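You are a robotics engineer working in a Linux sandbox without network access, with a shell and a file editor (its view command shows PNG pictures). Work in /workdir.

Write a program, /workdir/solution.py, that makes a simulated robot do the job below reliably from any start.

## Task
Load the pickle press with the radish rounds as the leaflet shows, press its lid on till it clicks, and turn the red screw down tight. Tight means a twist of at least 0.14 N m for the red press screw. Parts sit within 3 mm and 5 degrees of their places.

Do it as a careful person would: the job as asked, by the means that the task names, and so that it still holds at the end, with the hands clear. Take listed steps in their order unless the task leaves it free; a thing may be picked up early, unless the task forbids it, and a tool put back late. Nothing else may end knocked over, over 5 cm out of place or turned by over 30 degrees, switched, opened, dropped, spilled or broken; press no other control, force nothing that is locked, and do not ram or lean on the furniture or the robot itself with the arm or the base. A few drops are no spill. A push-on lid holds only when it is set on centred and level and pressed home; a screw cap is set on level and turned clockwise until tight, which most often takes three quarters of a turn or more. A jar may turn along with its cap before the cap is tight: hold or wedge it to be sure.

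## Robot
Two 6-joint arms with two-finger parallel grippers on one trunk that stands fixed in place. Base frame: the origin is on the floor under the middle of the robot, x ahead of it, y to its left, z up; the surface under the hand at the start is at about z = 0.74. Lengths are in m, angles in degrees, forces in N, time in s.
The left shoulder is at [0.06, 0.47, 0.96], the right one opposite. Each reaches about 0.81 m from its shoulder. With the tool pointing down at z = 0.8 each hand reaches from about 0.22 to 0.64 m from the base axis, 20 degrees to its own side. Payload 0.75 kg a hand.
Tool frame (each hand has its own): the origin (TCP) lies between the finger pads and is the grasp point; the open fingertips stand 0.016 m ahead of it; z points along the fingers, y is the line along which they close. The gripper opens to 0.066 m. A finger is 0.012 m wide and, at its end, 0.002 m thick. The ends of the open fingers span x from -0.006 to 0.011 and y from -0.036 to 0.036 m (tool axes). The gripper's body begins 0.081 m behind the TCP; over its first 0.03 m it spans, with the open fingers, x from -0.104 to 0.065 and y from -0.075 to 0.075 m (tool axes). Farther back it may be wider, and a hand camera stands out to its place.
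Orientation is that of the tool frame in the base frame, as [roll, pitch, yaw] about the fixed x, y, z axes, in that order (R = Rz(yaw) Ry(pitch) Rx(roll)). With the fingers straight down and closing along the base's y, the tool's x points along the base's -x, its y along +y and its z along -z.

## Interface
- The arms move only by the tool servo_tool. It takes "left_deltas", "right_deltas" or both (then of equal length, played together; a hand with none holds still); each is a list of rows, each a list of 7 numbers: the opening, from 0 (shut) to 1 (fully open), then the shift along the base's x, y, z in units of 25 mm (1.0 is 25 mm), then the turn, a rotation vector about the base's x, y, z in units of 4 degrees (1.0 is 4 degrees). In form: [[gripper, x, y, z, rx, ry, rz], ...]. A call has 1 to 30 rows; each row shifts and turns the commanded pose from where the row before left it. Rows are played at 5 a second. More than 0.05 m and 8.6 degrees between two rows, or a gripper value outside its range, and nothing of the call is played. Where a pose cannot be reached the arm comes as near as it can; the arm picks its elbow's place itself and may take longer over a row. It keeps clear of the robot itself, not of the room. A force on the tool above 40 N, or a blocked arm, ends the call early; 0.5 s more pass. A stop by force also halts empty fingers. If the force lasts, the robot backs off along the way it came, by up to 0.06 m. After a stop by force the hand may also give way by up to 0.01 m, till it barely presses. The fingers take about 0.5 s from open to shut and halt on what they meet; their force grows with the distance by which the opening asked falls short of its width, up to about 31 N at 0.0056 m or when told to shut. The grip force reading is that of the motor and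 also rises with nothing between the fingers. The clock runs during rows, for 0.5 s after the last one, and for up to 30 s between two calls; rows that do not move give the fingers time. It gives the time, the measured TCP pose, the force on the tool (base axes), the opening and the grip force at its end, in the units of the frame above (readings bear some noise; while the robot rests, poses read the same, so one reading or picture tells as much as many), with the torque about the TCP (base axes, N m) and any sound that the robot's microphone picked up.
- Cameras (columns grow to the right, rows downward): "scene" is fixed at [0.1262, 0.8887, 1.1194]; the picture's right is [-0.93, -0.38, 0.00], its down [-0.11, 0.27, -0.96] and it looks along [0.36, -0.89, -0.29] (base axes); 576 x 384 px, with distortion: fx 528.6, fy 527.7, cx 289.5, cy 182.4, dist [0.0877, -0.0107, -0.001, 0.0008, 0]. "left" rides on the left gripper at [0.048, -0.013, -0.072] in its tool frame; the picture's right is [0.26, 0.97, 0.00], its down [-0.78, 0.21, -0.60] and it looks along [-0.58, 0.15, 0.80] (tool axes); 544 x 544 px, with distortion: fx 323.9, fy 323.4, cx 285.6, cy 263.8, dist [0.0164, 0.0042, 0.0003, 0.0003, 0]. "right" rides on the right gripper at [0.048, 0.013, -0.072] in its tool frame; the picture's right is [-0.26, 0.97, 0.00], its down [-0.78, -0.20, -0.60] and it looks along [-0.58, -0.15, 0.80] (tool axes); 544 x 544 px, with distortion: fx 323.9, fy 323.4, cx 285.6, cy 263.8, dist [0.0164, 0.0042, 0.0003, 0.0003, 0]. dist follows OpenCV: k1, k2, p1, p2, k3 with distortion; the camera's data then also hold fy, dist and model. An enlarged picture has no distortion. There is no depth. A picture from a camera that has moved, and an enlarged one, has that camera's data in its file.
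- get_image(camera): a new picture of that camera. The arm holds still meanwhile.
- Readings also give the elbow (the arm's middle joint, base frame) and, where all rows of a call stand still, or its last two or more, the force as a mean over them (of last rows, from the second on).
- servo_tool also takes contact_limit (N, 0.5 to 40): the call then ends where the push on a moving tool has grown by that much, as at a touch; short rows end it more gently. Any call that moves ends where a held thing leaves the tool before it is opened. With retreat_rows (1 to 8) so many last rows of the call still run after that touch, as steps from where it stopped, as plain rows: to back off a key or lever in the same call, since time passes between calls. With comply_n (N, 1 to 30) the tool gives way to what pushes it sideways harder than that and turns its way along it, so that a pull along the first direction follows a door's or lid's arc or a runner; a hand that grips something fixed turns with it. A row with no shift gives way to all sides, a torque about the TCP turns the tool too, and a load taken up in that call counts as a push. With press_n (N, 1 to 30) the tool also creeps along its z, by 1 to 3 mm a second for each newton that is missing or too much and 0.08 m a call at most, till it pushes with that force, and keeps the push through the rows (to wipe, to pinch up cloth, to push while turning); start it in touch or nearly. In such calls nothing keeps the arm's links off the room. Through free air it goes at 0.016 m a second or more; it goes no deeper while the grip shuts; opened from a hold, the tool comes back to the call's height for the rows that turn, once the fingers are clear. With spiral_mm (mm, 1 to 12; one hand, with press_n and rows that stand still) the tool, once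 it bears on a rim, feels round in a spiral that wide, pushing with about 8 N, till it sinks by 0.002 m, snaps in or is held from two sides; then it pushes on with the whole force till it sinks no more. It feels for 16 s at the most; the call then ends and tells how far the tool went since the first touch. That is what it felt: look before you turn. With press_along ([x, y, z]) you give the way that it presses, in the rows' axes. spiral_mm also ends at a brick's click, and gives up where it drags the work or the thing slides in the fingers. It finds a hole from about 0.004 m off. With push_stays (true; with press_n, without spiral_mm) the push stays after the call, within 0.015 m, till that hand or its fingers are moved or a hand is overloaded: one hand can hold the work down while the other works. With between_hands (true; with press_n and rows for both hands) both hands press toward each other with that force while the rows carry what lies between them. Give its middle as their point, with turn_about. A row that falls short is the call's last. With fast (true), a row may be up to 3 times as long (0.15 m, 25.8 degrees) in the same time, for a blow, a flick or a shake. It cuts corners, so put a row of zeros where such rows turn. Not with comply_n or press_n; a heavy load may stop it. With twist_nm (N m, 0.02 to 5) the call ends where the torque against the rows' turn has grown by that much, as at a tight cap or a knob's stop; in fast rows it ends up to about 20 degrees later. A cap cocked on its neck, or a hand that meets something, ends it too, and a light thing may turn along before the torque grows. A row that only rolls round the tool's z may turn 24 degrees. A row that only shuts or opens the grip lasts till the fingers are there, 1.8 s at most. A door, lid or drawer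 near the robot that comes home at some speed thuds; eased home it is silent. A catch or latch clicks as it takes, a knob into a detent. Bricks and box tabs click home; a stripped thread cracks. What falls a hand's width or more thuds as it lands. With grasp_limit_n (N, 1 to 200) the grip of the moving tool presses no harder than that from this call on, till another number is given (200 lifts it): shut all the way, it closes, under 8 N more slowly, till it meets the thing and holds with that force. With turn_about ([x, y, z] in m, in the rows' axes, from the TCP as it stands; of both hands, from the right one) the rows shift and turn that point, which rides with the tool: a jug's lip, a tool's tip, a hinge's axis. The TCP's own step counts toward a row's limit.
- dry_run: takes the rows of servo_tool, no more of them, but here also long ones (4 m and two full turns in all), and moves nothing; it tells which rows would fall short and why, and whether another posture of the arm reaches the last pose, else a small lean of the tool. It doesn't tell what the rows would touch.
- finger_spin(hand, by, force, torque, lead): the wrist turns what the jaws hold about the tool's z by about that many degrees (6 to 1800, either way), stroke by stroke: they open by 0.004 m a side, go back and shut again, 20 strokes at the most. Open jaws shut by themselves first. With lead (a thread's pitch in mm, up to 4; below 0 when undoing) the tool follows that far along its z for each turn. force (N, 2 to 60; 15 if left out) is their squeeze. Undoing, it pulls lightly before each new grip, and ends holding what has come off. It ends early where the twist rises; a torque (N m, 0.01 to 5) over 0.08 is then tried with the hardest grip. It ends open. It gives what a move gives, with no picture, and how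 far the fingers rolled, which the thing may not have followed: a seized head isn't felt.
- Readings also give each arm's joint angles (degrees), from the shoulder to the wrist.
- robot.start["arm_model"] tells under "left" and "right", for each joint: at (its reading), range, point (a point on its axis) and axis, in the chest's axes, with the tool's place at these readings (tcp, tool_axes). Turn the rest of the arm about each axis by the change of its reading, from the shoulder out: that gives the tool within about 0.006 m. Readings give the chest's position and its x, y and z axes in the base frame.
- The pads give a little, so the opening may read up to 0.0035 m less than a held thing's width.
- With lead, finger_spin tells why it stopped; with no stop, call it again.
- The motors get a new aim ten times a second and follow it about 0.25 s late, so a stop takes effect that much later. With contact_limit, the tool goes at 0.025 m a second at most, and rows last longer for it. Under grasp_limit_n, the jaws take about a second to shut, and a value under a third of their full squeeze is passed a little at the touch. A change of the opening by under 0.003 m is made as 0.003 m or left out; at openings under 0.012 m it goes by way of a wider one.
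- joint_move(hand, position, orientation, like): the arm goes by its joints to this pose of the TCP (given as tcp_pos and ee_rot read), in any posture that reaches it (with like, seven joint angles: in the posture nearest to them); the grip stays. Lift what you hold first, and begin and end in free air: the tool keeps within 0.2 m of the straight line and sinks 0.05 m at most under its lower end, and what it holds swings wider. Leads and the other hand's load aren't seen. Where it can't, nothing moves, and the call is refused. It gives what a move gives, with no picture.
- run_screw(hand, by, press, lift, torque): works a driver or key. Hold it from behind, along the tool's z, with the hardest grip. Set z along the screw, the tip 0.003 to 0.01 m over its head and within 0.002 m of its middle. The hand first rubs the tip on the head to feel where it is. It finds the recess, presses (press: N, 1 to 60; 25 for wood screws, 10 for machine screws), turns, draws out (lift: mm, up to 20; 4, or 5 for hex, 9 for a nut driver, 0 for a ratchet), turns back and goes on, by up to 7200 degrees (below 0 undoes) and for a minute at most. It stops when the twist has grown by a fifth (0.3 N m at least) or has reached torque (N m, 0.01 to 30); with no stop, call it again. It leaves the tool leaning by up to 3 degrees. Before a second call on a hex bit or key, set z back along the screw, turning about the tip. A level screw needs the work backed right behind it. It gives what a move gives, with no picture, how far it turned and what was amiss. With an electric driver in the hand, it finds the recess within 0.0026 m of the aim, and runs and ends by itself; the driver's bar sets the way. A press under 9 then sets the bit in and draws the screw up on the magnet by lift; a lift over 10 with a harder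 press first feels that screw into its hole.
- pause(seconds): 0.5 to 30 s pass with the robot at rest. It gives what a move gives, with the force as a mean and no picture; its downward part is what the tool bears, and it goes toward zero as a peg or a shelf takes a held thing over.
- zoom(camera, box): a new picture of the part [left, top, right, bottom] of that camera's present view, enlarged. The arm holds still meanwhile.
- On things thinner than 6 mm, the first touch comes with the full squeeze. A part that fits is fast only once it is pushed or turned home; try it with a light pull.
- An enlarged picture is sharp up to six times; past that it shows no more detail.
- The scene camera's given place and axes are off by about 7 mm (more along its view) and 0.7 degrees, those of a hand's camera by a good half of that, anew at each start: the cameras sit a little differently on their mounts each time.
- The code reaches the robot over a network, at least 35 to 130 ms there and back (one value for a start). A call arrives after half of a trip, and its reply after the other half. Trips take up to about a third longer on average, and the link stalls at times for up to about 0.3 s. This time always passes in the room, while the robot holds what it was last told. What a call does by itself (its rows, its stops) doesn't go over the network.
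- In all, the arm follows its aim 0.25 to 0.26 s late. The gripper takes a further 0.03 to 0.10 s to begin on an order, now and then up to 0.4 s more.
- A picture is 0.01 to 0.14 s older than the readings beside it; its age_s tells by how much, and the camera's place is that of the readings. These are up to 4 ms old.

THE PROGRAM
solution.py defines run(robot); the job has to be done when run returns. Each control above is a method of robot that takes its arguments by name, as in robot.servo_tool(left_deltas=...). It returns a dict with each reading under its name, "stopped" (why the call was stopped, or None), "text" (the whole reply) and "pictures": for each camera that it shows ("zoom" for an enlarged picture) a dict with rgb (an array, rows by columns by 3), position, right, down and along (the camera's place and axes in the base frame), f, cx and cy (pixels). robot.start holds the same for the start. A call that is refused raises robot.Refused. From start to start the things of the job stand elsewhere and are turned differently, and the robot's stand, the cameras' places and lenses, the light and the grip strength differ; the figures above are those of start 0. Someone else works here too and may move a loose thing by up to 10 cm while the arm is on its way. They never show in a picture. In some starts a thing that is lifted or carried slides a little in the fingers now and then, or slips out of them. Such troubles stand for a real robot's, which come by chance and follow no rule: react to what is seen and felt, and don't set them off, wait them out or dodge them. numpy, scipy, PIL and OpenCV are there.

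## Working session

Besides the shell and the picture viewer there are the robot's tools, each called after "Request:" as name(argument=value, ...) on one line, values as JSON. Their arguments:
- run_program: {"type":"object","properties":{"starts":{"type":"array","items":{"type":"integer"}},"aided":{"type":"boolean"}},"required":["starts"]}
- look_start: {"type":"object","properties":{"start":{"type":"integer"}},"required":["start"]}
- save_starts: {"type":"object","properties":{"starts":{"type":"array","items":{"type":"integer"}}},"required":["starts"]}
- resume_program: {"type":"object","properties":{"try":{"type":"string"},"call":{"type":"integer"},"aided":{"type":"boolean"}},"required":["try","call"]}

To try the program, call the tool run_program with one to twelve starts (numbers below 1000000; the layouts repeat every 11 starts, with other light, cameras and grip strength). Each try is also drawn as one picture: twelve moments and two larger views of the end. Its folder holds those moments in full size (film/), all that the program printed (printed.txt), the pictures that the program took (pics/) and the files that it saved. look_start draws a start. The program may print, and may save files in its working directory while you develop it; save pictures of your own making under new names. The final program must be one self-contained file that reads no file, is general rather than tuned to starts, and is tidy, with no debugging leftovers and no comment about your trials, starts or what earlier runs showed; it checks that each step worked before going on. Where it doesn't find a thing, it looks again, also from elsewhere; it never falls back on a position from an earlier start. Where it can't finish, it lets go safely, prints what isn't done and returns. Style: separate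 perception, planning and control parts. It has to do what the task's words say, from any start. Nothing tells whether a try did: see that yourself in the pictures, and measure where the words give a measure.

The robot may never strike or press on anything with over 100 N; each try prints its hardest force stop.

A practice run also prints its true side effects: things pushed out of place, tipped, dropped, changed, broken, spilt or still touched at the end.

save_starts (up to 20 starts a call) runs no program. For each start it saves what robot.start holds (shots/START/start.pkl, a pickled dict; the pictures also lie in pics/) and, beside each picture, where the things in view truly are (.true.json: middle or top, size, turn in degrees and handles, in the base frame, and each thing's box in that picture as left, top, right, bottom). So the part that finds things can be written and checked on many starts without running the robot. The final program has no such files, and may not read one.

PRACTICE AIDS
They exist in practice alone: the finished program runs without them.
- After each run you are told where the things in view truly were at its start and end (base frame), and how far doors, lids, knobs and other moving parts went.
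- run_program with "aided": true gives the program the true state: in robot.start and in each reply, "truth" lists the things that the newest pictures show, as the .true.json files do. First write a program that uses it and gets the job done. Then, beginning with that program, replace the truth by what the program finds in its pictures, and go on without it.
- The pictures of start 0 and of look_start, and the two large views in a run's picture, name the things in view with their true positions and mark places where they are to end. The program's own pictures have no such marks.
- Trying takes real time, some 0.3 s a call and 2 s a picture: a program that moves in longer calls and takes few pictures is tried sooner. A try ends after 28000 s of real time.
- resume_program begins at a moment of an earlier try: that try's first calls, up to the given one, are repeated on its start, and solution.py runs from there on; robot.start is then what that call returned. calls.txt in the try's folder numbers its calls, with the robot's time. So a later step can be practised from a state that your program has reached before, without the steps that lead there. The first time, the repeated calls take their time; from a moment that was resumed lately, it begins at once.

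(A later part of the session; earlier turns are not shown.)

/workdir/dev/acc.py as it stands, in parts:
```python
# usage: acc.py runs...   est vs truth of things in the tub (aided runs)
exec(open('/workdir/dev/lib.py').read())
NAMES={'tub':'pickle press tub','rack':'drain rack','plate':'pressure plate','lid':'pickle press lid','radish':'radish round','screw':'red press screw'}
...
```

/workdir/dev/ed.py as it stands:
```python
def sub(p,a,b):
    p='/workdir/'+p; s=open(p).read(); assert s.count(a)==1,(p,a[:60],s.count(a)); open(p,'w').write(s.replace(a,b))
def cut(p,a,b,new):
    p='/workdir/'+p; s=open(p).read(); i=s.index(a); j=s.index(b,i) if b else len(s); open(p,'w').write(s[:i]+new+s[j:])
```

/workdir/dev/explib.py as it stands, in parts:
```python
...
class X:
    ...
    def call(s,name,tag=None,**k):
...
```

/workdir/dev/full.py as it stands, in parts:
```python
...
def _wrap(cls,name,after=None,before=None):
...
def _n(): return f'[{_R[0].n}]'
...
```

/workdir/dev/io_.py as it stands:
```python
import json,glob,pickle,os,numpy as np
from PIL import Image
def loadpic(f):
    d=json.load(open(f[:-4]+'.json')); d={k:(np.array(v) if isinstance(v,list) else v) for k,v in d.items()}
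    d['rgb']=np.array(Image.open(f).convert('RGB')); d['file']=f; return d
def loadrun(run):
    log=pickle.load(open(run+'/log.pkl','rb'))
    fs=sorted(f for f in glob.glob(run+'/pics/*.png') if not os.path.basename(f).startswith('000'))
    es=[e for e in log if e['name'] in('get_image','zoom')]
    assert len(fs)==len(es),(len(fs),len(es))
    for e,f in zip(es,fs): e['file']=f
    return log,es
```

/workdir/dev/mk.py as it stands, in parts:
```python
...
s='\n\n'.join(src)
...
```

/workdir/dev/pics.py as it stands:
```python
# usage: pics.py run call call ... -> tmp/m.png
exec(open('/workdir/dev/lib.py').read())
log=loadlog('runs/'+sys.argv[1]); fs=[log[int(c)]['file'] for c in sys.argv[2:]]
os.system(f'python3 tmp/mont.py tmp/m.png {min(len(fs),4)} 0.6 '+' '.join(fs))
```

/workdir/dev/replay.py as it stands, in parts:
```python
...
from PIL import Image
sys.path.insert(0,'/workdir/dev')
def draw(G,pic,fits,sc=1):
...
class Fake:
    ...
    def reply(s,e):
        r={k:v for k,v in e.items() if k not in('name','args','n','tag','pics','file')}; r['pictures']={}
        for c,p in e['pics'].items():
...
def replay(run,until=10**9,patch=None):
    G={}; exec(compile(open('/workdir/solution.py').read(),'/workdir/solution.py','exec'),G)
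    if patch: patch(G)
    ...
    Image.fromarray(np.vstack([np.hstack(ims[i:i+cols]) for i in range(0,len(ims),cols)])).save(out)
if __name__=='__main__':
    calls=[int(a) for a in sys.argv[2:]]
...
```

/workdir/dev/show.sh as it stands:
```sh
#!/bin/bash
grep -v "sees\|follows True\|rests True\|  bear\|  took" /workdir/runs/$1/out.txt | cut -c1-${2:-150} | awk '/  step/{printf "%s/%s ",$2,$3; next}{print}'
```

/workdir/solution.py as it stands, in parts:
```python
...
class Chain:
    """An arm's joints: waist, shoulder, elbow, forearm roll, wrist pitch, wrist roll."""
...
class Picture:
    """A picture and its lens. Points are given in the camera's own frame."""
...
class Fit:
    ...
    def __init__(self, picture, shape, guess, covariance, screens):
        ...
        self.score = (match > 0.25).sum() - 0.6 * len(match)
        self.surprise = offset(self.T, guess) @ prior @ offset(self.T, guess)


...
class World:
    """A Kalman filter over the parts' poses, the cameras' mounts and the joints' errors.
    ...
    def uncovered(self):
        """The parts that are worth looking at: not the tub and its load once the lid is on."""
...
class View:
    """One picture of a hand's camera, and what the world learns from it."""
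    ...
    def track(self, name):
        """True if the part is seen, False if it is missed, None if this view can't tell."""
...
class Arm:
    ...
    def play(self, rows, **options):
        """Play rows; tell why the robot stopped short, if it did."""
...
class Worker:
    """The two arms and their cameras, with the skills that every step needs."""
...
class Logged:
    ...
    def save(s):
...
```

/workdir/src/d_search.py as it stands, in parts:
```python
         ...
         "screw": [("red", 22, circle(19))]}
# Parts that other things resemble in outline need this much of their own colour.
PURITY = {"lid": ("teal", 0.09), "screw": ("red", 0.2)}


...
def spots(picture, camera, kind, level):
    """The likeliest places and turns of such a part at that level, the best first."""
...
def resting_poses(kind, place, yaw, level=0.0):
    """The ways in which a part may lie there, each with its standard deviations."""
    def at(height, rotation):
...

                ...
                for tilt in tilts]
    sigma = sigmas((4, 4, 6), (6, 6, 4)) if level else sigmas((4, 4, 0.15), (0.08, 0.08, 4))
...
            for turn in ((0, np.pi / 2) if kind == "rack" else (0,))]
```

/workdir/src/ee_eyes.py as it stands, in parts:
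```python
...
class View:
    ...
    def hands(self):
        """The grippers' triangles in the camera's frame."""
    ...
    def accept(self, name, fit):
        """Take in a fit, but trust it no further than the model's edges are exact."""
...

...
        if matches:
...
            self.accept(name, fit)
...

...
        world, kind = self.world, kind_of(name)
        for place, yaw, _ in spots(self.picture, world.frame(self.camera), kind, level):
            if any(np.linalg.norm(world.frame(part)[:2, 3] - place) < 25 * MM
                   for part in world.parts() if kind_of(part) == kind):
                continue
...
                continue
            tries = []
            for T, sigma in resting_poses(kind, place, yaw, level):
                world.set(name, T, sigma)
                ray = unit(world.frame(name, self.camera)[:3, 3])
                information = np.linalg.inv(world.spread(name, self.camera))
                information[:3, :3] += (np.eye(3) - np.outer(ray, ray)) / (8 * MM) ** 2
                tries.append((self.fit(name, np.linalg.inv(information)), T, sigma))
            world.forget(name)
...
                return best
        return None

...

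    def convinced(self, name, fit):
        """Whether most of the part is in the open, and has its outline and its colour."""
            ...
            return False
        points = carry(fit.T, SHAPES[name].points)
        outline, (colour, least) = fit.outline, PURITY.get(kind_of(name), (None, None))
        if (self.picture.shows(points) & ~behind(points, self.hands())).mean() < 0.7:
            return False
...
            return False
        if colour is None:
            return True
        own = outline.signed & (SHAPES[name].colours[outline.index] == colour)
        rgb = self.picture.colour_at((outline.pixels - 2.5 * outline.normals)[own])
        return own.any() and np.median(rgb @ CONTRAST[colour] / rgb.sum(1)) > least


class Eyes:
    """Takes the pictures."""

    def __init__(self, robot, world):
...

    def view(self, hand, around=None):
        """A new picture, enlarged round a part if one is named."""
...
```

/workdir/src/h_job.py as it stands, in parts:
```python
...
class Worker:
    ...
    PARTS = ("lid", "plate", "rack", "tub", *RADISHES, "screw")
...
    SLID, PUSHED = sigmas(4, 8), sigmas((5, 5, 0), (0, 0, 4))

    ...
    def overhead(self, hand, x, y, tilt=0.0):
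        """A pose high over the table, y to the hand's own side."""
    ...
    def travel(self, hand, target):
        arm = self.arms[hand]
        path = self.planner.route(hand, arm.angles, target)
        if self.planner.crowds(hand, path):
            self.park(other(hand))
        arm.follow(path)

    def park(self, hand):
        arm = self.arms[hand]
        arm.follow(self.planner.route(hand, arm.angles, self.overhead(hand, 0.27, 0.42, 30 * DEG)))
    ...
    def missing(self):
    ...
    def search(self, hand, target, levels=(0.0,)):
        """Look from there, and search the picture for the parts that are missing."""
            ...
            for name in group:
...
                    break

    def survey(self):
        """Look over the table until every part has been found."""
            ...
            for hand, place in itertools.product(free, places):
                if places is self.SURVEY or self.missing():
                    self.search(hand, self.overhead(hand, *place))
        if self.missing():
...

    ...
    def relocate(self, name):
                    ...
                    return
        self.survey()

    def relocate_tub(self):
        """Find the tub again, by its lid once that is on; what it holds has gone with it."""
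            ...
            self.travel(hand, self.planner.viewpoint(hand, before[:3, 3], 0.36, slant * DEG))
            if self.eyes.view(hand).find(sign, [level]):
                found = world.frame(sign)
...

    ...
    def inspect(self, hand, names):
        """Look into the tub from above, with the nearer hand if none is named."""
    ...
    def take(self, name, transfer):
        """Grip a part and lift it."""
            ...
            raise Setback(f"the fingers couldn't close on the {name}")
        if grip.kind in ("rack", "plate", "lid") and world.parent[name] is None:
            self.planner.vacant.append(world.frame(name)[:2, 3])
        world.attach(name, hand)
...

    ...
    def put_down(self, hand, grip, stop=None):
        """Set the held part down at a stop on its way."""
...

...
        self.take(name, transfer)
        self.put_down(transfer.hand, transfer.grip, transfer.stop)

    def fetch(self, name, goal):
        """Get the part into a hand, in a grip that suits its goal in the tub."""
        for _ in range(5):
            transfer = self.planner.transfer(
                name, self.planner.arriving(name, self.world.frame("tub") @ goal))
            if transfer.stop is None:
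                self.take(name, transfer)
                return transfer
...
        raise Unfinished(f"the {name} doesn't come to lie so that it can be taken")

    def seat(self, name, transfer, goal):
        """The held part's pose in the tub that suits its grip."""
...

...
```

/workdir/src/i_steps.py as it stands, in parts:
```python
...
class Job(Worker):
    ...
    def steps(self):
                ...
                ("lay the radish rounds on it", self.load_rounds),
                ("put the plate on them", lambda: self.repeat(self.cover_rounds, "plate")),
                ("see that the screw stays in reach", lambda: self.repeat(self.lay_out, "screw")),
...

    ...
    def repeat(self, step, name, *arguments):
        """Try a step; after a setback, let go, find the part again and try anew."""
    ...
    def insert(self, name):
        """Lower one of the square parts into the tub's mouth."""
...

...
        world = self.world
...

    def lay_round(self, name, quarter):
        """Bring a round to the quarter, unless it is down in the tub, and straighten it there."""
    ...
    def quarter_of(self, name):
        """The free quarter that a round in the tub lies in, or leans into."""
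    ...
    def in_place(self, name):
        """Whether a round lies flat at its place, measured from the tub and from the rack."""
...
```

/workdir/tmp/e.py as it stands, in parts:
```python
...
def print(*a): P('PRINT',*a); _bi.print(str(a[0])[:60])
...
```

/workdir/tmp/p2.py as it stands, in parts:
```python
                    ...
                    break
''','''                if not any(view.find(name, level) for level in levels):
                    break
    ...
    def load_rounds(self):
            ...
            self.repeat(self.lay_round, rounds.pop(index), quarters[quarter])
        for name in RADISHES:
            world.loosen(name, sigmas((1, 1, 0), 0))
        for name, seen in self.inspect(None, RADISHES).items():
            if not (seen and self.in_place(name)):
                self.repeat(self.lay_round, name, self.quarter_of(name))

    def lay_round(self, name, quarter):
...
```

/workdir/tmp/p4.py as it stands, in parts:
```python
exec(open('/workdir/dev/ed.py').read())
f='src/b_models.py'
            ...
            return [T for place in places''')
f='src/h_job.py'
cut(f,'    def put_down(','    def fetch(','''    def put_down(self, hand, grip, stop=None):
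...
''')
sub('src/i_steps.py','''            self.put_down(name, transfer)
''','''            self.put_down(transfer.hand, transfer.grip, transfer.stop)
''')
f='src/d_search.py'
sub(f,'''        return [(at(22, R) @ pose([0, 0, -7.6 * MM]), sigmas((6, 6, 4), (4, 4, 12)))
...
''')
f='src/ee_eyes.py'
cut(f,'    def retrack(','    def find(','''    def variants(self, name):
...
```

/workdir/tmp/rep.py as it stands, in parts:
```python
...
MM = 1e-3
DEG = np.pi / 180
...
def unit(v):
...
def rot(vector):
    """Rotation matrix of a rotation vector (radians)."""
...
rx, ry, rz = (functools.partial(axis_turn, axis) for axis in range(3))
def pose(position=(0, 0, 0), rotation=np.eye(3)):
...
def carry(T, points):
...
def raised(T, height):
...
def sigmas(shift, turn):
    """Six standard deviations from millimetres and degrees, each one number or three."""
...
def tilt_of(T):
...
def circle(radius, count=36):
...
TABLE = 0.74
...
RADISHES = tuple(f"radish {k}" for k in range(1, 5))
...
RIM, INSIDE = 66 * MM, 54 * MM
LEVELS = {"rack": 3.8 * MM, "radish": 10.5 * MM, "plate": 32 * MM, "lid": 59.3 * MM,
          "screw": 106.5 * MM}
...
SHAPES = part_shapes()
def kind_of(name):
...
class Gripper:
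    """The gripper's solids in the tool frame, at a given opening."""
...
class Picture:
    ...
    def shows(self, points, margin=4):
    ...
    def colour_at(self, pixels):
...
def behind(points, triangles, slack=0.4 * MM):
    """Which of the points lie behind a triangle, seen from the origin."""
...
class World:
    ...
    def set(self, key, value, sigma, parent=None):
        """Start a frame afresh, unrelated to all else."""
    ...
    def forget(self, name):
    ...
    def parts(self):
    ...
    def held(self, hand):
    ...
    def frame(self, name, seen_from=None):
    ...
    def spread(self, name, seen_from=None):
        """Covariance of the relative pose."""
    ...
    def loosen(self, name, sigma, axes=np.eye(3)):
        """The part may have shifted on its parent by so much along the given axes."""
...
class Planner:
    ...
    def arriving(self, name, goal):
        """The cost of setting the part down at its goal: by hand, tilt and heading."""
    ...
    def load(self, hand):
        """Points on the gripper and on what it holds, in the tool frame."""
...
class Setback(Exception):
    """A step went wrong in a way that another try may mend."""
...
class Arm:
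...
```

```bash
cd /workdir; export OMP_NUM_THREADS=1
python3 - <<'E'
exec(open('dev/ed.py').read())
cut('src/ee_eyes.py','    def find(self, name, level=0.0):','    def convinced(','''    def find(self, name, levels=(0.0,)):
        """Search the picture for a part whose place is not known, and take its best match."""
        matches = [match for match in (self.match(name, level) for level in levels) if match]
        if matches:
            fit, T, sigma = max(matches, key=lambda match: match[0].score)
            self.world.set(name, T, sigma * [20, 20, 1, 1, 1, 5])
            self.accept(name, fit)
        return bool(matches)

    def match(self, name, level):
        """The first convincing fit of the part at that level; high up, only at the tub."""
        world, kind = self.world, kind_of(name)
        for place, yaw, _ in spots(self.picture, world.frame(self.camera), kind, level):
            if any(np.linalg.norm(world.frame(part)[:2, 3] - place) < 25 * MM
                   for part in world.parts() if kind_of(part) == kind):
                continue
            if level > 30 * MM and "tub" in world.value and np.linalg.norm(
                    world.frame("tub")[:2, 3] - place) > 120 * MM:
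                continue
            tries = []
            for T, sigma in resting_poses(kind, place, yaw, level):
                world.set(name, T, sigma)
                ray = unit(world.frame(name, self.camera)[:3, 3])
                information = np.linalg.inv(world.spread(name, self.camera))
                information[:3, :3] += (np.eye(3) - np.outer(ray, ray)) / (8 * MM) ** 2
                tries.append((self.fit(name, np.linalg.inv(information)), T, sigma))
            world.forget(name)
            best = max(tries, key=lambda match: match[0].score)
            if self.convinced(name, best[0]):
                return best
        return None

    def through_wall(self, points):
        """Whether points in the camera's frame lie on both sides of the tub's wall."""
        points = carry(self.world.frame(self.camera, "tub"), points)
        out = np.abs(points[points[:, 2] < RIM - 8 * MM, :2]).max(1) - INSIDE
        return (out < -4 * MM).any() and (out > 8 * MM).any()

''')
sub('src/ee_eyes.py','''        if colour is None:
            return True
''','''        if "tub" in self.world.value and self.through_wall(points):
            return False
        if colour is None:
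            return True
''')
sub('src/d_search.py','''    sigma = sigmas((4, 4, 6), (6, 6, 4)) if level else sigmas((4, 4, 0.15), (0.08, 0.08, 4))
    return [(at(0, rz(yaw + turn)), sigma) for turn in ((0, np.pi / 2) if kind == "rack" else (0,))]
''','''    sigma = sigmas((4, 4, 6), (6, 6, 4)) if level else sigmas((4, 4, 0.15), (0.08, 0.08, 4))
    tilts = [(0, 0), *circle(20 * DEG, 8), *circle(40 * DEG, 4)] if level else [(0, 0)]
    return [(at(0, rz(yaw + turn) @ rot([*tilt, 0])), sigma) for tilt in tilts
            for turn in ((0, np.pi / 2) if kind == "rack" else (0,))]
''')
sub('src/h_job.py','if not any(view.find(name, level) for level in levels):','if not view.find(name, levels):')
sub('src/h_job.py','.find(sign, level):','.find(sign, [level]):')
sub('src/h_job.py','HEAPED = np.array([0, 12, 28, 58, 71]) * MM','HEAPED = np.array([0, 12, 28, 43, 58, 71]) * MM')
sub('src/i_steps.py','''lambda: self.repeat(self.insert, "plate")),''','''lambda: self.repeat(self.cover_rounds, "plate")),''')
sub('src/i_steps.py','''        for name in RADISHES:
            world.loosen(name, sigmas((1, 1, 0), 0))
        for name, seen in self.inspect(None, RADISHES).items():
            if not (seen and self.in_place(name)):
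                self.repeat(self.lay_round, name, self.quarter_of(name))
''','''
    def cover_rounds(self, name):
        """Put the plate on the rounds, once all four are seen to be in place."""
        world = self.world
        if np.abs(world.frame(name, "tub")[:2, 3]).max() < INSIDE + 30 * MM:
            self.set_aside(name, self.planner.transfer(name, self.planner.arriving(
                name, raised(world.frame("tub"), LEVELS[name])), straight=False))
        for part in RADISHES:
            world.loosen(part, sigmas((1.5, 1.5, 0), 0))
        for part, seen in self.inspect(None, RADISHES).items():
            if not (seen and self.in_place(part)):
                self.repeat(self.lay_round, part, self.quarter_of(part))
        self.insert(name)
''')
sub('src/i_steps.py','''            self.take(name, transfer)
            self.put_down(transfer.hand, transfer.grip, transfer.stop)

    def press_lid''','''            self.set_aside(name, transfer)

    def press_lid''')
cut('src/h_job.py','    def fetch(self','    def seat(','''    def set_aside(self, name, transfer):
        self.take(name, transfer)
        self.put_down(transfer.hand, transfer.grip, transfer.stop)

    def fetch(self, name, goal):
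        """Get the part into a hand, in a grip that suits its goal in the tub."""
        for _ in range(5):
            transfer = self.planner.transfer(
                name, self.planner.arriving(name, self.world.frame("tub") @ goal))
            if transfer.stop is None:
                self.take(name, transfer)
                return transfer
            self.set_aside(name, transfer)
        raise Unfinished(f"the {name} doesn't come to lie so that it can be taken")

''')
sub('src/h_job.py','''        arm = self.arms[hand]

        def target():
            return world.frame(name) @ transfer.grasp

''','''        arm = self.arms[hand]

        def target():
            return world.frame(name) @ transfer.grasp

        if not np.isfinite(transfer.cost):
            raise Setback(f"no hand can bring the {name} to its place")
''')
E
cat > dev/chaos.py <<'E'
import os as _os
_rng=np.random.default_rng(int.from_bytes(_os.urandom(4),'little'))
_todo={'rack','plate','lid','screw',*[RADISHES[k] for k in _rng.permutation(4)[:2]]}
if 'DROPS' in globals(): _todo=set(DROPS)
_play=Arm.play
def _chaos(self,rows,**o):
    name=self.world.held(self.hand)
    if name in _todo and 13<len(rows) and not o and self.pose[2,3]>0.78 and np.abs(np.sum(rows,0)[1:3]).max()>2:
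        _todo.discard(name); k=int(_rng.integers(2,min(len(rows)-4,24))); w=min(self.width/Gripper.OPEN+0.12,1)
        rows=rows[:k]+[[w,*r[1:]] for r in rows[k:k+2]]+[[w]+[0]*6]*2+[[0]*7]*2
        self.read(self.robot.servo_tool(**{f'{self.hand}_deltas':rows})); self.read(self.robot.pause(seconds=1.5))
        P(_n(),'CHAOS drop',name,'at',U(self.world.frame(name,'tub'))[:3])
        self.lose_command(); self.check_load()
    return _play(self,rows,**o)
Arm.play=_chaos
_NAMES={'tub':'pickle press tub','rack':'drain rack','plate':'pressure plate','lid':'pickle press lid','radish':'radish round','screw':'red press screw'}
def _truth(s,name):
    tr=[e for e in _R[0].log if 'truth' in e]
    return [(t['centre'],t['yaw'],t['tilt']) for t in tr[-1]['truth'] if t['name']==_NAMES[kind_of(name)] and t['centre']] if tr else None
_wrap(Worker,'relocate',after=lambda s,r,n:P(_n(),'  found',n,np.round(carry(s.world.frame(n),SHAPES[n].points.mean(0)),3),'tilt',round(tilt_of(s.world.frame(n))/DEG),'true',sorted(_truth(s,n) or [],key=lambda t:np.linalg.norm(t[0]-s.world.frame(n)[:3,3]))[:1]))
E
python3 dev/mk.py dev/full.py; sed -i 's/^print(log\[257.*//' tmp/t.py; time python3 tmp/t.py
```

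```text
resume at call 248
the lid slipped out of the fingers; trying again
replay ends at 263 servo_tool
[445.1  75.1 805.5   0.3  -0.1   5.2] [445.5  37.  740.1   0.1   0.    2.3] None
8.831460125851008e-05
0.022133621883929956
[('pickle press lid', [0.447, 0.08, 0.823], -84.0, 0)]
real	0m8.287s
user	0m7.902s
sys	0m0.193s
```

```bash
cd /workdir; python3 - <<'E'
exec(open('dev/ed.py').read())
sub('src/h_job.py','''        if grip.kind in ("rack", "plate", "lid") and world.parent[name] is None:
''','''        if grip.kind in ("rack", "plate", "lid") and world.frame(name)[2, 3] < TABLE + 2 * MM:
''')
E
cat dev/full.py dev/chaos.py > tmp/e.py; python3 dev/mk.py tmp/e.py
```

```text
(no output)
```

Request:
run_program(starts=[136,137], aided=true)

```text
start 136: the program ran to its end; ended at 311 s after 118 calls; force stops 0; side effects: none; picture: runs/037_start136/film.png
truly, at the start (base frame, m): pickle press tub middle [0.453, -0.055, 0.773], turned -90.0 degrees; drain rack middle [0.314, -0.051, 0.753], turned -95.0 degrees; pressure plate middle [0.401, 0.082, 0.751], turned -4.0 degrees; radish round middle [0.281, -0.158, 0.759], turned -94.0 degrees; radish round middle [0.35, -0.162, 0.759], turned -94.0 degrees; radish round middle [0.465, -0.19, 0.759], turned -97.0 degrees; radish round middle [0.613, -0.119, 0.751], turned 125.0 degrees; pickle press lid middle [0.593, 0.125, 0.757], turned 176.0 degrees; red press screw middle [0.622, -0.21, 0.761], turned -108.0 degrees; blue guest cup middle [0.423, -0.28, 0.773], turned -90.0 degrees; wooden saucer middle [0.523, -0.28, 0.746], turned -90.0 degrees; tea ball middle [0.353, -0.28, 0.751], turned -90.0 degrees; pink napkin middle [0.367, -0.48, 0.746], its own corners [[0.253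, -0.389, 0.744], [0.266, -0.633, 0.753], [0.369, -0.406, 0.745], [0.502, -0.374, 0.744]], 66% lying open; steel tea infuser middle [0.283, -0.28, 0.762], turned -90.0 degrees; blue cup lid middle [0.62, -0.31, 0.755], turned -90.0 degrees; radish dish middle [0.384, -0.164, 0.744], turned -94.0 degrees
truly, at the end (base frame, m): 
the rack slipped out of the fingers; trying again
the radish 2 slipped out of the fingers; trying again
Stopped: can't find the radish 2. Not done: lay the radish r

start 137: the program ran to its end; ended at 726 s after 325 calls; force stops 0; side effects: none; picture: runs/037_start137/film.png
truly, at the start (base frame, m): pickle press tub middle [0.453, -0.055, 0.773], turned -90.0 degrees; drain rack middle [0.312, -0.057, 0.753], turned -80.0 degrees; pressure plate middle [0.297, 0.082, 0.751], turned -99.0 degrees; radish round middle [0.317, -0.179, 0.759], turned 179.0 degrees; radish round middle [0.383, -0.182, 0.759], turned -9.0 degrees; radish round middle [0.56, -0.09, 0.751], turned 122.0 degrees; radish round middle [0.582, -0.16, 0.751], turned 82.0 degrees; pickle press lid middle [0.442, 0.088, 0.757], turned -92.0 degrees; red press screw middle [0.558, -0.029, 0.761], turned -121.0 degrees; screw holder middle [0.565, 0.02, 0.755], turned -90.0 degrees; radish dish middle [0.378, -0.178, 0.744], turned -84.0 degrees; steel tea infuser middle [0.283, -0.28, 0.762], turned -90.0 degrees; tea ball middle [0.353, -0.28, 0.751], turned -90.0 degrees; blue guest cup middle [0.423, -0.28, 0.773], turned -90.0 degrees; wooden saucer middle [0.523, -0.28, 0.746], turned -90.0 degrees; pink napkin middle [0.367, -0.48, 0.746], its own corners [[0.253, -0.389, 0.744], [0.266, -0.633, 0.753], [0.369, -0.406,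 0.745], [0.502, -0.374, 0.744]], 66% lying open
truly, at the end (base frame, m): pickle press tub middle [0.452, -0.057, 0.773], turned -89.0 degrees; drain rack middle [0.452, -0.056, 0.756], turned -89.0 degrees; pressure plate middle [0.327, 0.055, 0.758], turned -120.0 degrees; radish round middle [0.424, -0.084, 0.761], turned -178.0 degrees; radish round middle [0.423, -0.029, 0.761], turned -12.0 degrees; radish round middle [0.479, -0.029, 0.761], turned 135.0 degrees; radish round middle [0.48, -0.085, 0.761], turned 3.0 degrees; pickle press lid middle [0.443, 0.088, 0.757], turned -93.0 degrees; red press screw middle [0.558, -0.029, 0.761], turned -121.0 degrees; steel tea infuser middle [0.283, -0.28, 0.762], turned -90.0 degrees; pink napkin middle [0.367, -0.48, 0.746], its own corners [[0.253, -0.389, 0.744], [0.266, -0.633, 0.753], [0.369, -0.406, 0.745], [0.502, -0.374, 0.744]], 66% lying open; tea ball middle [0.353, -0.28, 0.751], turned -90.0 degrees; blue guest cup middle [0.423, -0.28, 0.773], turned -90.0 degrees; radish dish middle [0.378, -0.178, 0.744], turned -84.0 degrees; wooden saucer middle [0.523, -0.28, 0.746], turned -90.0 degrees
the rack slipped out of the fingers; trying again
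the radish 1 slipped out of the fingers; trying again
the plate slipped out of the fingers; trying again
the plate is not where it was; trying again
the plate is not where it was; trying again
the plate is not where it was; trying again
the plate is not where it was; trying again
the plate is not where it was; trying again
Stopped: too much went wrong with the plate. Not done: put t
```

```bash
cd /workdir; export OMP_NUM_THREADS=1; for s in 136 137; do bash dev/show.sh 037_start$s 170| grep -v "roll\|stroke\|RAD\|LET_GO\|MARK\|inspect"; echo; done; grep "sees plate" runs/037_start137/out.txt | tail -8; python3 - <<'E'
import pickle
for s,nm in((136,'radish round'),(137,'pressure plate')):
    log=pickle.load(open(f'runs/037_start{s}/log.pkl','rb'))
    print([(e['n'],e['args'].get('camera')) for e in log if e['name'] in('get_image','zoom')][-24:])
    for e in log[-40:]:
        if 'truth' in e: print(e['n'],[(t['centre'],t['tilt']) for t in e['truth'] if t['name']==nm]) if e['n']%4==0 else 0
E
```

```text
[4] SURVEY
[17] TAKE rack 0.0 right rack head 0 vert 0 
[27] CHAOS drop rack at [-47.5   5.  102. ]
PRINT the rack slipped out of the fingers; trying again
[29] RELOCATE rack
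[31]   found rack [ 0.34 -0.04  0.75] tilt 0 true [([0.341, -0.045, 0.753], -90.0, 0)]
[31] TAKE rack 0.0 right rack head 0 vert 0 
[59] TAKE radish 2 4.0 right radish head 100 vert 9 
[69] CHAOS drop radish 2 at [-37.1 -39.1  86.9]
PRINT the radish 2 slipped out of the fingers; trying again
[71] RELOCATE radish 2
[82] SURVEY
PRINT Stopped: can't find the radish 2. Not done: lay the radish rounds on it; put the plate on them; see that the screw stays in reach; set the lid on; press the lid on;
END 118

[4] SURVEY
[17] TAKE rack 0.0 right rack head 0 vert 0 
[28] CHAOS drop rack at [-44.3   0.2 102.6]
PRINT the rack slipped out of the fingers; trying again
[30] RELOCATE rack
[32]   found rack [ 0.34 -0.07  0.75] tilt 0 true [([0.334, -0.066, 0.753], -90.0, 0)]
[32] TAKE rack 0.0 right rack head 0 vert 0 
[58] TAKE radish 4 4.5 right radish head 0 vert 17 
[85] TAKE radish 3 4.8 right radish head 80 vert 14 
[109] TAKE radish 2 3.7 right radish head 0 vert 2 
[138] DRAG radish 2
[169] TAKE radish 1 4.1 right radish head 0 vert 2 
[180] CHAOS drop radish 1 at [-37.2 -35.5  90.4]
PRINT the radish 1 slipped out of the fingers; trying again
[182] RELOCATE radish 1
[184]   found radish 1 [ 0.4  -0.11  0.82] tilt 0 true [([0.4, -0.11, 0.817], -178.0, 0)]
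[184] TAKE radish 1 4.1 right radish head 0 vert 0 
[213] DRAG radish 1
[228] DRAG radish 1
[246] TAKE plate 0.2 right plate head 80 vert 10 
[258] CHAOS drop plate at [-93.7  85.3  98.3]
PRINT the plate slipped out of the fingers; trying again
[260] RELOCATE plate
[268]   found plate [0.45 0.08 0.76] tilt 6 true [([0.327, 0.055, 0.758], -120.0, 6)]
[271] TAKE plate 6.6 left plate head -60 vert 19 
PRINT the plate is not where it was; trying again
[276] RELOCATE plate
[278]   found plate [0.44 0.09 0.78] tilt 1 true [([0.327, 0.055, 0.758], -120.0, 6)]
[282] TAKE plate 1.5 left plate head -130 vert 26 
PRINT the plate is not where it was; trying again
[288] RELOCATE plate
[290]   found plate [0.43 0.09 0.78] tilt 1 true [([0.327, 0.055, 0.758], -120.0, 6)]
[294] TAKE plate 1.2 left plate head -80 vert 24 
PRINT the plate is not where it was; trying again
[299] RELOCATE plate
[301]   found plate [0.43 0.09 0.78] tilt 1 true [([0.327, 0.055, 0.758], -120.0, 6)]
[305] TAKE plate 1.3 left plate head -80 vert 25 
PRINT the plate is not where it was; trying again
[310] RELOCATE plate
[312]   found plate [0.43 0.09 0.78] tilt 1 true [([0.327, 0.055, 0.758], -120.0, 6)]
[316] TAKE plate 1.3 left plate head -80 vert 25 
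PRINT the plate is not where it was; trying again
[321] RELOCATE plate
[323]   found plate [0.43 0.09 0.78] tilt 0 true [([0.327, 0.055, 0.758], -120.0, 6)]
PRINT Stopped: too much went wrong with the plate. Not done: put the plate on them; see that the screw stays in reach; set the lid on; press the lid on; stand the screw i
END 325

    [304] right sees plate: False 23/58 s=7 [-0.7  2.1 -0.8 -0.6  0.3 -0. ]
    [308] left sees plate: False 29/98 s=2 [-1.  -1.1  0.  -0.  -0.6 -0.4]
    [308] left sees plate: False 50/95 s=11 [ 5.5 -9.4  8.1  3.6  6.   2.8]
    [308] left sees plate: False 50/95 s=11 [ 5.5 -9.4  8.1  3.6  6.   2.8]
    [315] right sees plate: False 22/58 s=7 [-0.4  2.4 -1.2 -0.5  0.1 -0.1]
    [319] left sees plate: False 30/98 s=1 [-1.3 -0.9 -0.2  0.1 -0.2 -0.2]
    [319] left sees plate: False 53/93 s=4 [ 1.5 -6.2 -3.4  4.3  7.7  3.5]
    [319] left sees plate: False 53/93 s=4 [ 1.5 -6.2 -3.4  4.3  7.7  3.5]
[(59, 'right'), (61, 'right'), (63, 'right'), (67, 'right'), (73, 'right'), (76, 'left'), (79, 'right'), (82, 'left'), (84, 'left'), (86, 'left'), (88, 'left'), (90, 'right'), (93, 'right'), (95, 'right'), (97, 'left'), (99, 'left'), (101, 'left'), (103, 'left'), (105, 'left'), (108, 'right'), (110, 'right'), (112, 'right'), (114, 'right'), (116, 'right')]
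80 []
84 []
88 []
92 []
96 []
100 []
104 []
108 []
112 []
116 []
[(256, 'right'), (263, 'left'), (266, 'right'), (268, 'right'), (270, 'right'), (271, 'right'), (274, 'left'), (278, 'left'), (281, 'right'), (282, 'right'), (286, 'left'), (290, 'left'), (293, 'right'), (294, 'right'), (297, 'left'), (301, 'left'), (304, 'right'), (305, 'right'), (308, 'left'), (312, 'left'), (315, 'right'), (316, 'right'), (319, 'left'), (323, 'left')]
288 [([0.327, 0.055, 0.758], 6)]
292 [([0.327, 0.055, 0.758], 6)]
296 [([0.327, 0.055, 0.758], 6)]
300 [([0.327, 0.055, 0.758], 6)]
304 [([0.327, 0.055, 0.758], 6)]
308 [([0.327, 0.055, 0.758], 6)]
312 [([0.327, 0.055, 0.758], 6)]
316 [([0.327, 0.055, 0.758], 6)]
320 [([0.327, 0.055, 0.758], 6)]
324 [([0.327, 0.055, 0.758], 6)]
```

```bash
cd /workdir; export OMP_NUM_THREADS=1; python3 dev/pics.py 037_start136 73 76 79 82; cp tmp/m.png tmp/m1.png;  python3 dev/pics.py 037_start137 263 266 268 278; python3 tmp/mont.py tmp/m2.png 1 1 tmp/m1.png tmp/m.png; python3 - <<'E'
import pickle
log=pickle.load(open(f'runs/037_start136/log.pkl','rb'))
for e in log[73:84]:
    if 'truth' in e: print(e['n'],[(t['centre'],t['tilt']) for t in e['truth'] if t['name']=='radish round'])
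E
```

```text
73 []
74 []
75 []
76 []
77 []
78 []
79 []
80 []
81 []
82 []
83 []
```

View /workdir/tmp/m2.png

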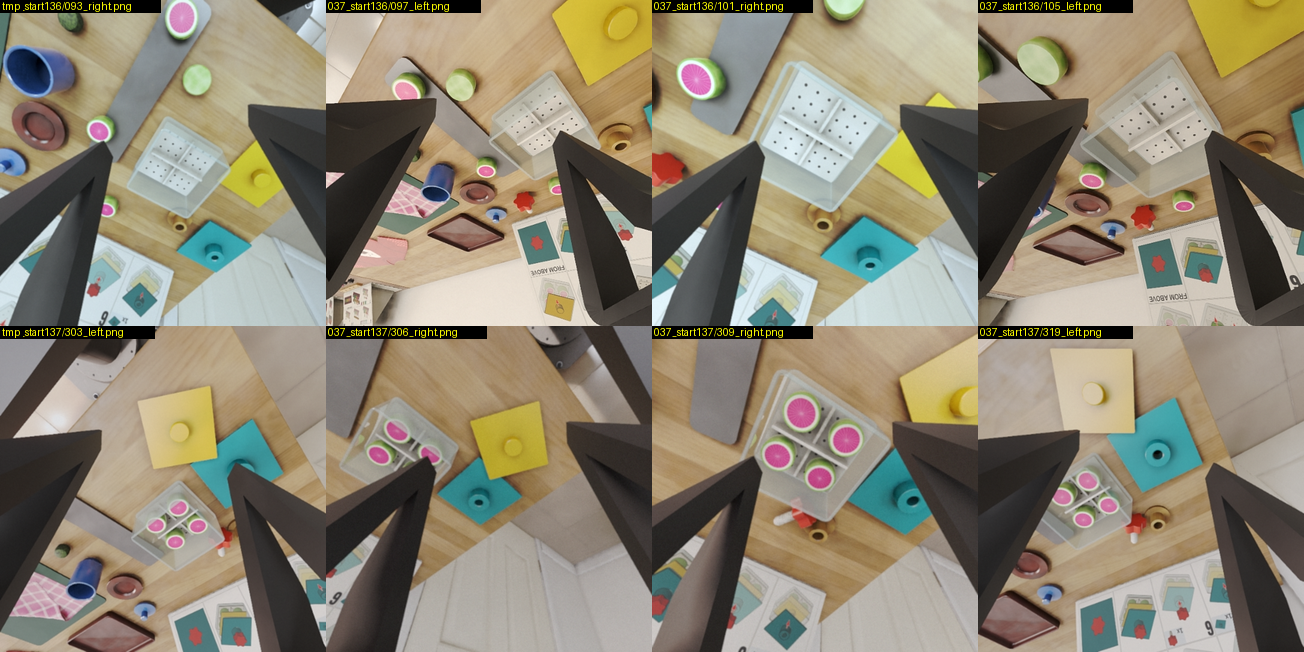

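```bash
cd /workdir; export OMP_NUM_THREADS=1; cat > dev/findat.py <<'E'
# usage: findat.py run 'mark' step name call...  : replays to each call, then prints what find() makes of that picture
import sys,os,pickle,copy,time
sys.path.insert(0,'/workdir/dev')
from replay import *
def states(run,calls):
    """Worlds and views at these calls, from the run's own program."""
    G={}; exec(compile(open(run+'/solution.py').read().replace('Arm.play=_chaos','Arm.play=_chaos if not OFF else _replayed'),run,'exec'),G:=dict(OFF=True,_replayed=None))
    f=Fake(run,max(calls)); out={}; play=G.get('_play',G['Arm'].play)
    def rep(self,rows,**o):
        if f.k+2<len(f.log) and f.log[f.k+2]['name']=='pause' and not f.log[f.k+1]['stopped'] and self.world.held(self.hand):
            self.read(self.robot.servo_tool()); self.read(self.robot.pause()); self.lose_command(); self.check_load()
        return play(self,rows,**o)
    G['Arm'].play=rep
    view=G['Eyes'].view
    def v(self,*a):
        r=view(self,*a)
        if f.k in calls: out[f.k]=(copy.deepcopy({k:x for k,x in vars(r.world).items() if k!='chains'}),{h:c.shoulder for h,c in r.world.chains.items()},r.hand,f.reply(f.log[f.k])['pictures'],f.log[f.k].get('truth'))
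        return r
    G['Eyes'].view=v
    try: G['run'](f)
    except Stop: pass
    return out
if __name__=='__main__':
    run=sys.argv[1]; calls=[int(c) for c in sys.argv[2:]]; os.makedirs('/workdir/cases',exist_ok=True)
    for c,s in states(run,calls).items(): pickle.dump(s,open(f'/workdir/cases/{os.path.basename(run)}_{c}.pkl','wb')); print('saved',c)
E
cat > dev/case.py <<'E'
exec(open('/workdir/dev/lib.py').read())
from replay import draw
def load_case(f):
    st,sh,hand,pics,truth=pickle.load(open(f,'rb')); w=World.__new__(World); vars(w).update(st); w.chains={}
    for h,p in sh.items(): w.chains[h]=Chain.__new__(Chain); w.chains[h].shoulder=p
    return View(w,hand,Picture(list(pics.values())[0])),truth
if __name__=='__main__':
    ims=[]
    for f in sys.argv[1:]:
        view,truth=load_case(f); w=view.world
        for n in w.uncovered(): view.track(n)
        conv=view.convinced; fits=[]
        def c(name,fit):
            r=conv(name,fit)
            if fit.share>0.6: print('   ',r,'share %.2f count %d s=%.0f score %.0f'%(fit.share,fit.count,getattr(fit,'surprise',-1),fit.score),np.round((w.frame(view.camera)@fit.T)[:3,3],3),round(tilt_of(w.frame(view.camera)@fit.T)/DEG))
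            fits.append(fit); return r
        view.convinced=c
        for n in [n for n in Worker.PARTS if n not in w.value]:
            t=time.time(); r=view.find(n,Worker.HEAPED); print(f,n,r,r and (np.round(w.frame(n)[:3,3],3),round(tilt_of(w.frame(n))/DEG)),'%.1fs'%(time.time()-t))
        ims.append(draw(globals(),view.picture,sorted(fits,key=lambda f:-f.score)[:1]))
    ims+=[ims[0]*0]*(-len(ims)%min(3,len(ims))); k=min(3,len(ims))
    Image.fromarray(np.vstack([np.hstack(ims[i:i+k]) for i in range(0,len(ims),k)])).save('tmp/m.png')
E
(python3 dev/findat.py runs/037_start136 73 76 79 82 84 86 88 93 95 >/dev/null &  python3 dev/findat.py runs/037_start137 32 184 263 266 268 278 > /dev/null; wait); python3 dev/case.py cases/037_start137_{263,266,278}.pkl; python3 -c "
import pickle
log=pickle.load(open('runs/037_start136/log.pkl','rb'))
print([(e['n'],len(e['truth'])) for e in log[55:80] if 'truth' in e])"
```

```text
    False share 0.78 count 76 s=11 score 24 [0.33 0.06 0.75] 5
    False share 0.82 count 67 s=24 score 10 [0.43 0.09 0.77] 0
    False share 0.78 count 79 s=25 score 24 [0.33 0.06 0.75] 5
    False share 0.80 count 66 s=11 score 10 [0.43 0.09 0.77] 0
cases/037_start137_263.pkl plate False False 5.2s
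    False share 0.75 count 59 s=11 score 19 [0.33 0.06 0.74] 0
    False share 0.99 count 94 s=36 score 54 [0.33 0.06 0.75] 6
    False share 0.99 count 95 s=53 score 55 [0.33 0.06 0.75] 5
    False share 0.62 count 55 s=11 score 3 [0.43 0.08 0.77] 0
cases/037_start137_266.pkl plate False False 6.0s
    False share 0.84 count 86 s=55 score 11 [0.44 0.09 0.77] 1
    True share 0.82 count 89 s=11 score 9 [0.44 0.09 0.77] 1
cases/037_start137_278.pkl plate True (array([0.44, 0.09, 0.77]), 1) 4.0s
[(55, 16), (56, 16), (57, 16), (58, 16), (59, 16), (60, 16), (61, 16), (62, 16), (63, 16), (64, 16), (65, 16), (66, 16), (67, 16), (68, 0), (69, 0), (70, 0), (71, 0), (72, 0), (73, 0), (74, 0), (75, 0), (76, 0), (77, 0), (78, 0), (79, 0)]
```

```bash
cd /workdir; export OMP_NUM_THREADS=1; python3 - <<'E'
exec(open('dev/ed.py').read())
sub('src/ee_eyes.py','''            best = max(tries, key=lambda match: match[0].score)
            if self.convinced(name, best[0]):
                return best
''','''            least = max(fit.score for fit, _, _ in tries) - 3
            for match in sorted(tries, key=lambda match: -match[0].score):
                if match[0].score >= least and self.convinced(name, match[0]):
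                    return match
''')
sub('src/d_search.py','''# Parts that other things resemble in outline need this much of their own colour.
PURITY = {"lid": ("teal", 0.09), "screw": ("red", 0.2)}
''','''# Other things resemble the parts in outline: so much of this mix must be in a part's colour.
PURITY = {"lid": ("teal", (-1.0, 0.5, 0.5), 0.09), "plate": ("yellow", (1.0, 0.0, -1.0), 0.04),
          "screw": ("red", (0.9, -1.1, 0.0), 0.2)}
''')
cut('src/ee_eyes.py','''        points = carry(fit.T, SHAPES[name].points)
        outline, (colour''','''

class Eyes''','''        points = carry(fit.T, SHAPES[name].points)
        if (self.picture.shows(points) & ~behind(points, self.hands())).mean() < 0.7:
            return False
        if "tub" in self.world.value and self.through_wall(points):
            return False
        if kind_of(name) not in PURITY:
            return True
        outline, (colour, mix, least) = fit.outline, PURITY[kind_of(name)]
        own = outline.signed & (SHAPES[name].colours[outline.index] == colour)
        rgb = self.picture.colour_at((outline.pixels - 2.5 * outline.normals)[own])
        return own.any() and np.median(rgb @ mix / rgb.sum(1)) > least
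''')
sub('src/h_job.py','''    def survey(self):''','''    def survey(self, levels=(0.0,)):''')
sub('src/h_job.py','''self.search(hand, self.overhead(hand, *place))''','''self.search(hand, self.overhead(hand, *place), levels)''')
sub('src/h_job.py','''                if places is self.SURVEY or self.missing():
''','''                if self.missing() or places is self.SURVEY and len(levels) == 1:
''')
sub('src/h_job.py','''                    return
        self.survey()
''','''                    return
        self.survey(self.HEAPED)
''')
sub('src/i_steps.py','''                    self.survey()
''','''                    self.survey(self.HEAPED)
''')
E
python3 dev/case.py cases/037_start137_{263,266,278}.pkl; cat dev/full.py > tmp/e.py; echo "DROPS=[]" >> tmp/e.py; cat dev/chaos.py >> tmp/e.py; python3 dev/mk.py tmp/e.py; python3 dev/replay.py runs/036_start135 | grep -v sees | tail -5
```

```text
    False share 0.78 count 76 s=11 score 24 [0.33 0.06 0.75] 5
    False share 0.78 count 76 s=8 score 23 [0.33 0.06 0.75] 6
    False share 0.77 count 76 s=8 score 22 [0.33 0.06 0.75] 5
    False share 0.82 count 67 s=24 score 10 [0.43 0.09 0.77] 0
    False share 0.77 count 63 s=24 score 8 [0.43 0.09 0.77] 1
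    False share 0.78 count 63 s=13 score 7 [0.43 0.09 0.77] 0
    False share 0.78 count 79 s=25 score 24 [0.33 0.06 0.75] 5
    False share 0.77 count 77 s=22 score 23 [0.33 0.06 0.75] 5
    False share 0.76 count 74 s=22 score 21 [0.33 0.06 0.75] 5
    False share 0.80 count 66 s=11 score 10 [0.43 0.09 0.77] 0
    False share 0.81 count 67 s=11 score 10 [0.43 0.09 0.77] 0
    False share 0.80 count 66 s=0 score 9 [0.43 0.09 0.77] 0
    False share 0.77 count 64 s=11 score 9 [0.43 0.09 0.77] 1
    False share 0.78 count 65 s=11 score 9 [0.43 0.09 0.77] 0
    False share 0.78 count 64 s=11 score 8 [0.43 0.09 0.77] 0
    False share 0.79 count 63 s=11 score 7 [0.43 0.09 0.77] 0
cases/037_start137_263.pkl plate False False 4.3s
    False share 0.75 count 59 s=11 score 19 [0.33 0.06 0.74] 0
    False share 0.99 count 94 s=36 score 54 [0.33 0.06 0.75] 6
    True share 1.00 count 93 s=18 score 53 [0.33 0.06 0.75] 5
    False share 0.99 count 95 s=53 score 55 [0.33 0.06 0.75] 5
    False share 1.00 count 95 s=25 score 53 [0.33 0.06 0.75] 5
    False share 1.00 count 96 s=31 score 53 [0.33 0.06 0.75] 5
    False share 1.00 count 95 s=24 score 53 [0.33 0.06 0.75] 5
    False share 0.99 count 95 s=34 score 53 [0.33 0.06 0.75] 5
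    False share 1.00 count 92 s=29 score 52 [0.33 0.06 0.75] 5
    False share 0.62 count 55 s=11 score 3 [0.43 0.08 0.77] 0
    False share 0.63 count 56 s=11 score 2 [0.43 0.08 0.77] 0
    False share 0.62 count 55 s=0 score 2 [0.43 0.08 0.77] 0
    False share 0.62 count 55 s=11 score 2 [0.43 0.08 0.77] 0
cases/037_start137_266.pkl plate True (array([0.33, 0.06, 0.75]), 5) 3.4s
    False share 0.84 count 86 s=55 score 11 [0.44 0.09 0.77] 1
    False share 0.82 count 89 s=13 score 10 [0.44 0.09 0.77] 1
    False share 0.82 count 88 s=24 score 9 [0.44 0.09 0.77] 1
    False share 0.82 count 89 s=11 score 9 [0.44 0.09 0.77] 1
    False share 0.80 count 86 s=11 score 9 [0.44 0.09 0.77] 1
    False share 0.84 count 88 s=11 score 8 [0.44 0.09 0.77] 0
    False share 0.83 count 88 s=1 score 7 [0.44 0.09 0.77] 0
    False share 0.78 count 86 s=10 score 7 [0.44 0.09 0.77] 1
    False share 0.83 count 86 s=11 score 7 [0.44 0.09 0.77] 1
    False share 0.83 count 86 s=11 score 7 [0.44 0.09 0.77] 1
cases/037_start137_278.pkl plate False False 4.5s
[258] LET_GO
[260] RELOCATE lid
[262]   found lid [0.45 0.07 0.82] tilt 0 true [([0.447, 0.08, 0.823], -84.0, 0)]
[262] TAKE lid 0.0 left lid head -50 vert 5 
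END 263
```

```bash
cd /workdir; export OMP_NUM_THREADS=1; sed -i 's/sigma = sigmas((4, 4, 6), (6, 6, 4)) if level else/sigma = sigmas(7, 6) if level else/' src/d_search.py; python3 dev/case.py cases/037_start137_{32,184,263,266,278}.pkl | grep -v "^    False"; python3 dev/mk.py tmp/e.py
```

```text
    True share 0.97 count 185 s=1 score 107 [ 0.34 -0.07  0.74] 0
    True share 0.97 count 186 s=14 score 110 [ 0.34 -0.07  0.74] 0
cases/037_start137_32.pkl rack True (array([ 0.34, -0.07,  0.74]), 0) 30.6s
    True share 1.00 count 79 s=17 score 32 [ 0.4  -0.11  0.81] 1
    True share 1.00 count 80 s=21 score 32 [ 0.4  -0.11  0.81] 1
cases/037_start137_184.pkl radish 1 True (array([ 0.4 , -0.11,  0.81]), 0) 1.9s
cases/037_start137_263.pkl plate False False 4.3s
    True share 1.00 count 93 s=17 score 53 [0.33 0.06 0.75] 5
    True share 1.00 count 94 s=12 score 53 [0.33 0.06 0.75] 5
cases/037_start137_266.pkl plate True (array([0.33, 0.06, 0.75]), 5) 2.0s
cases/037_start137_278.pkl plate False False 4.7s
```

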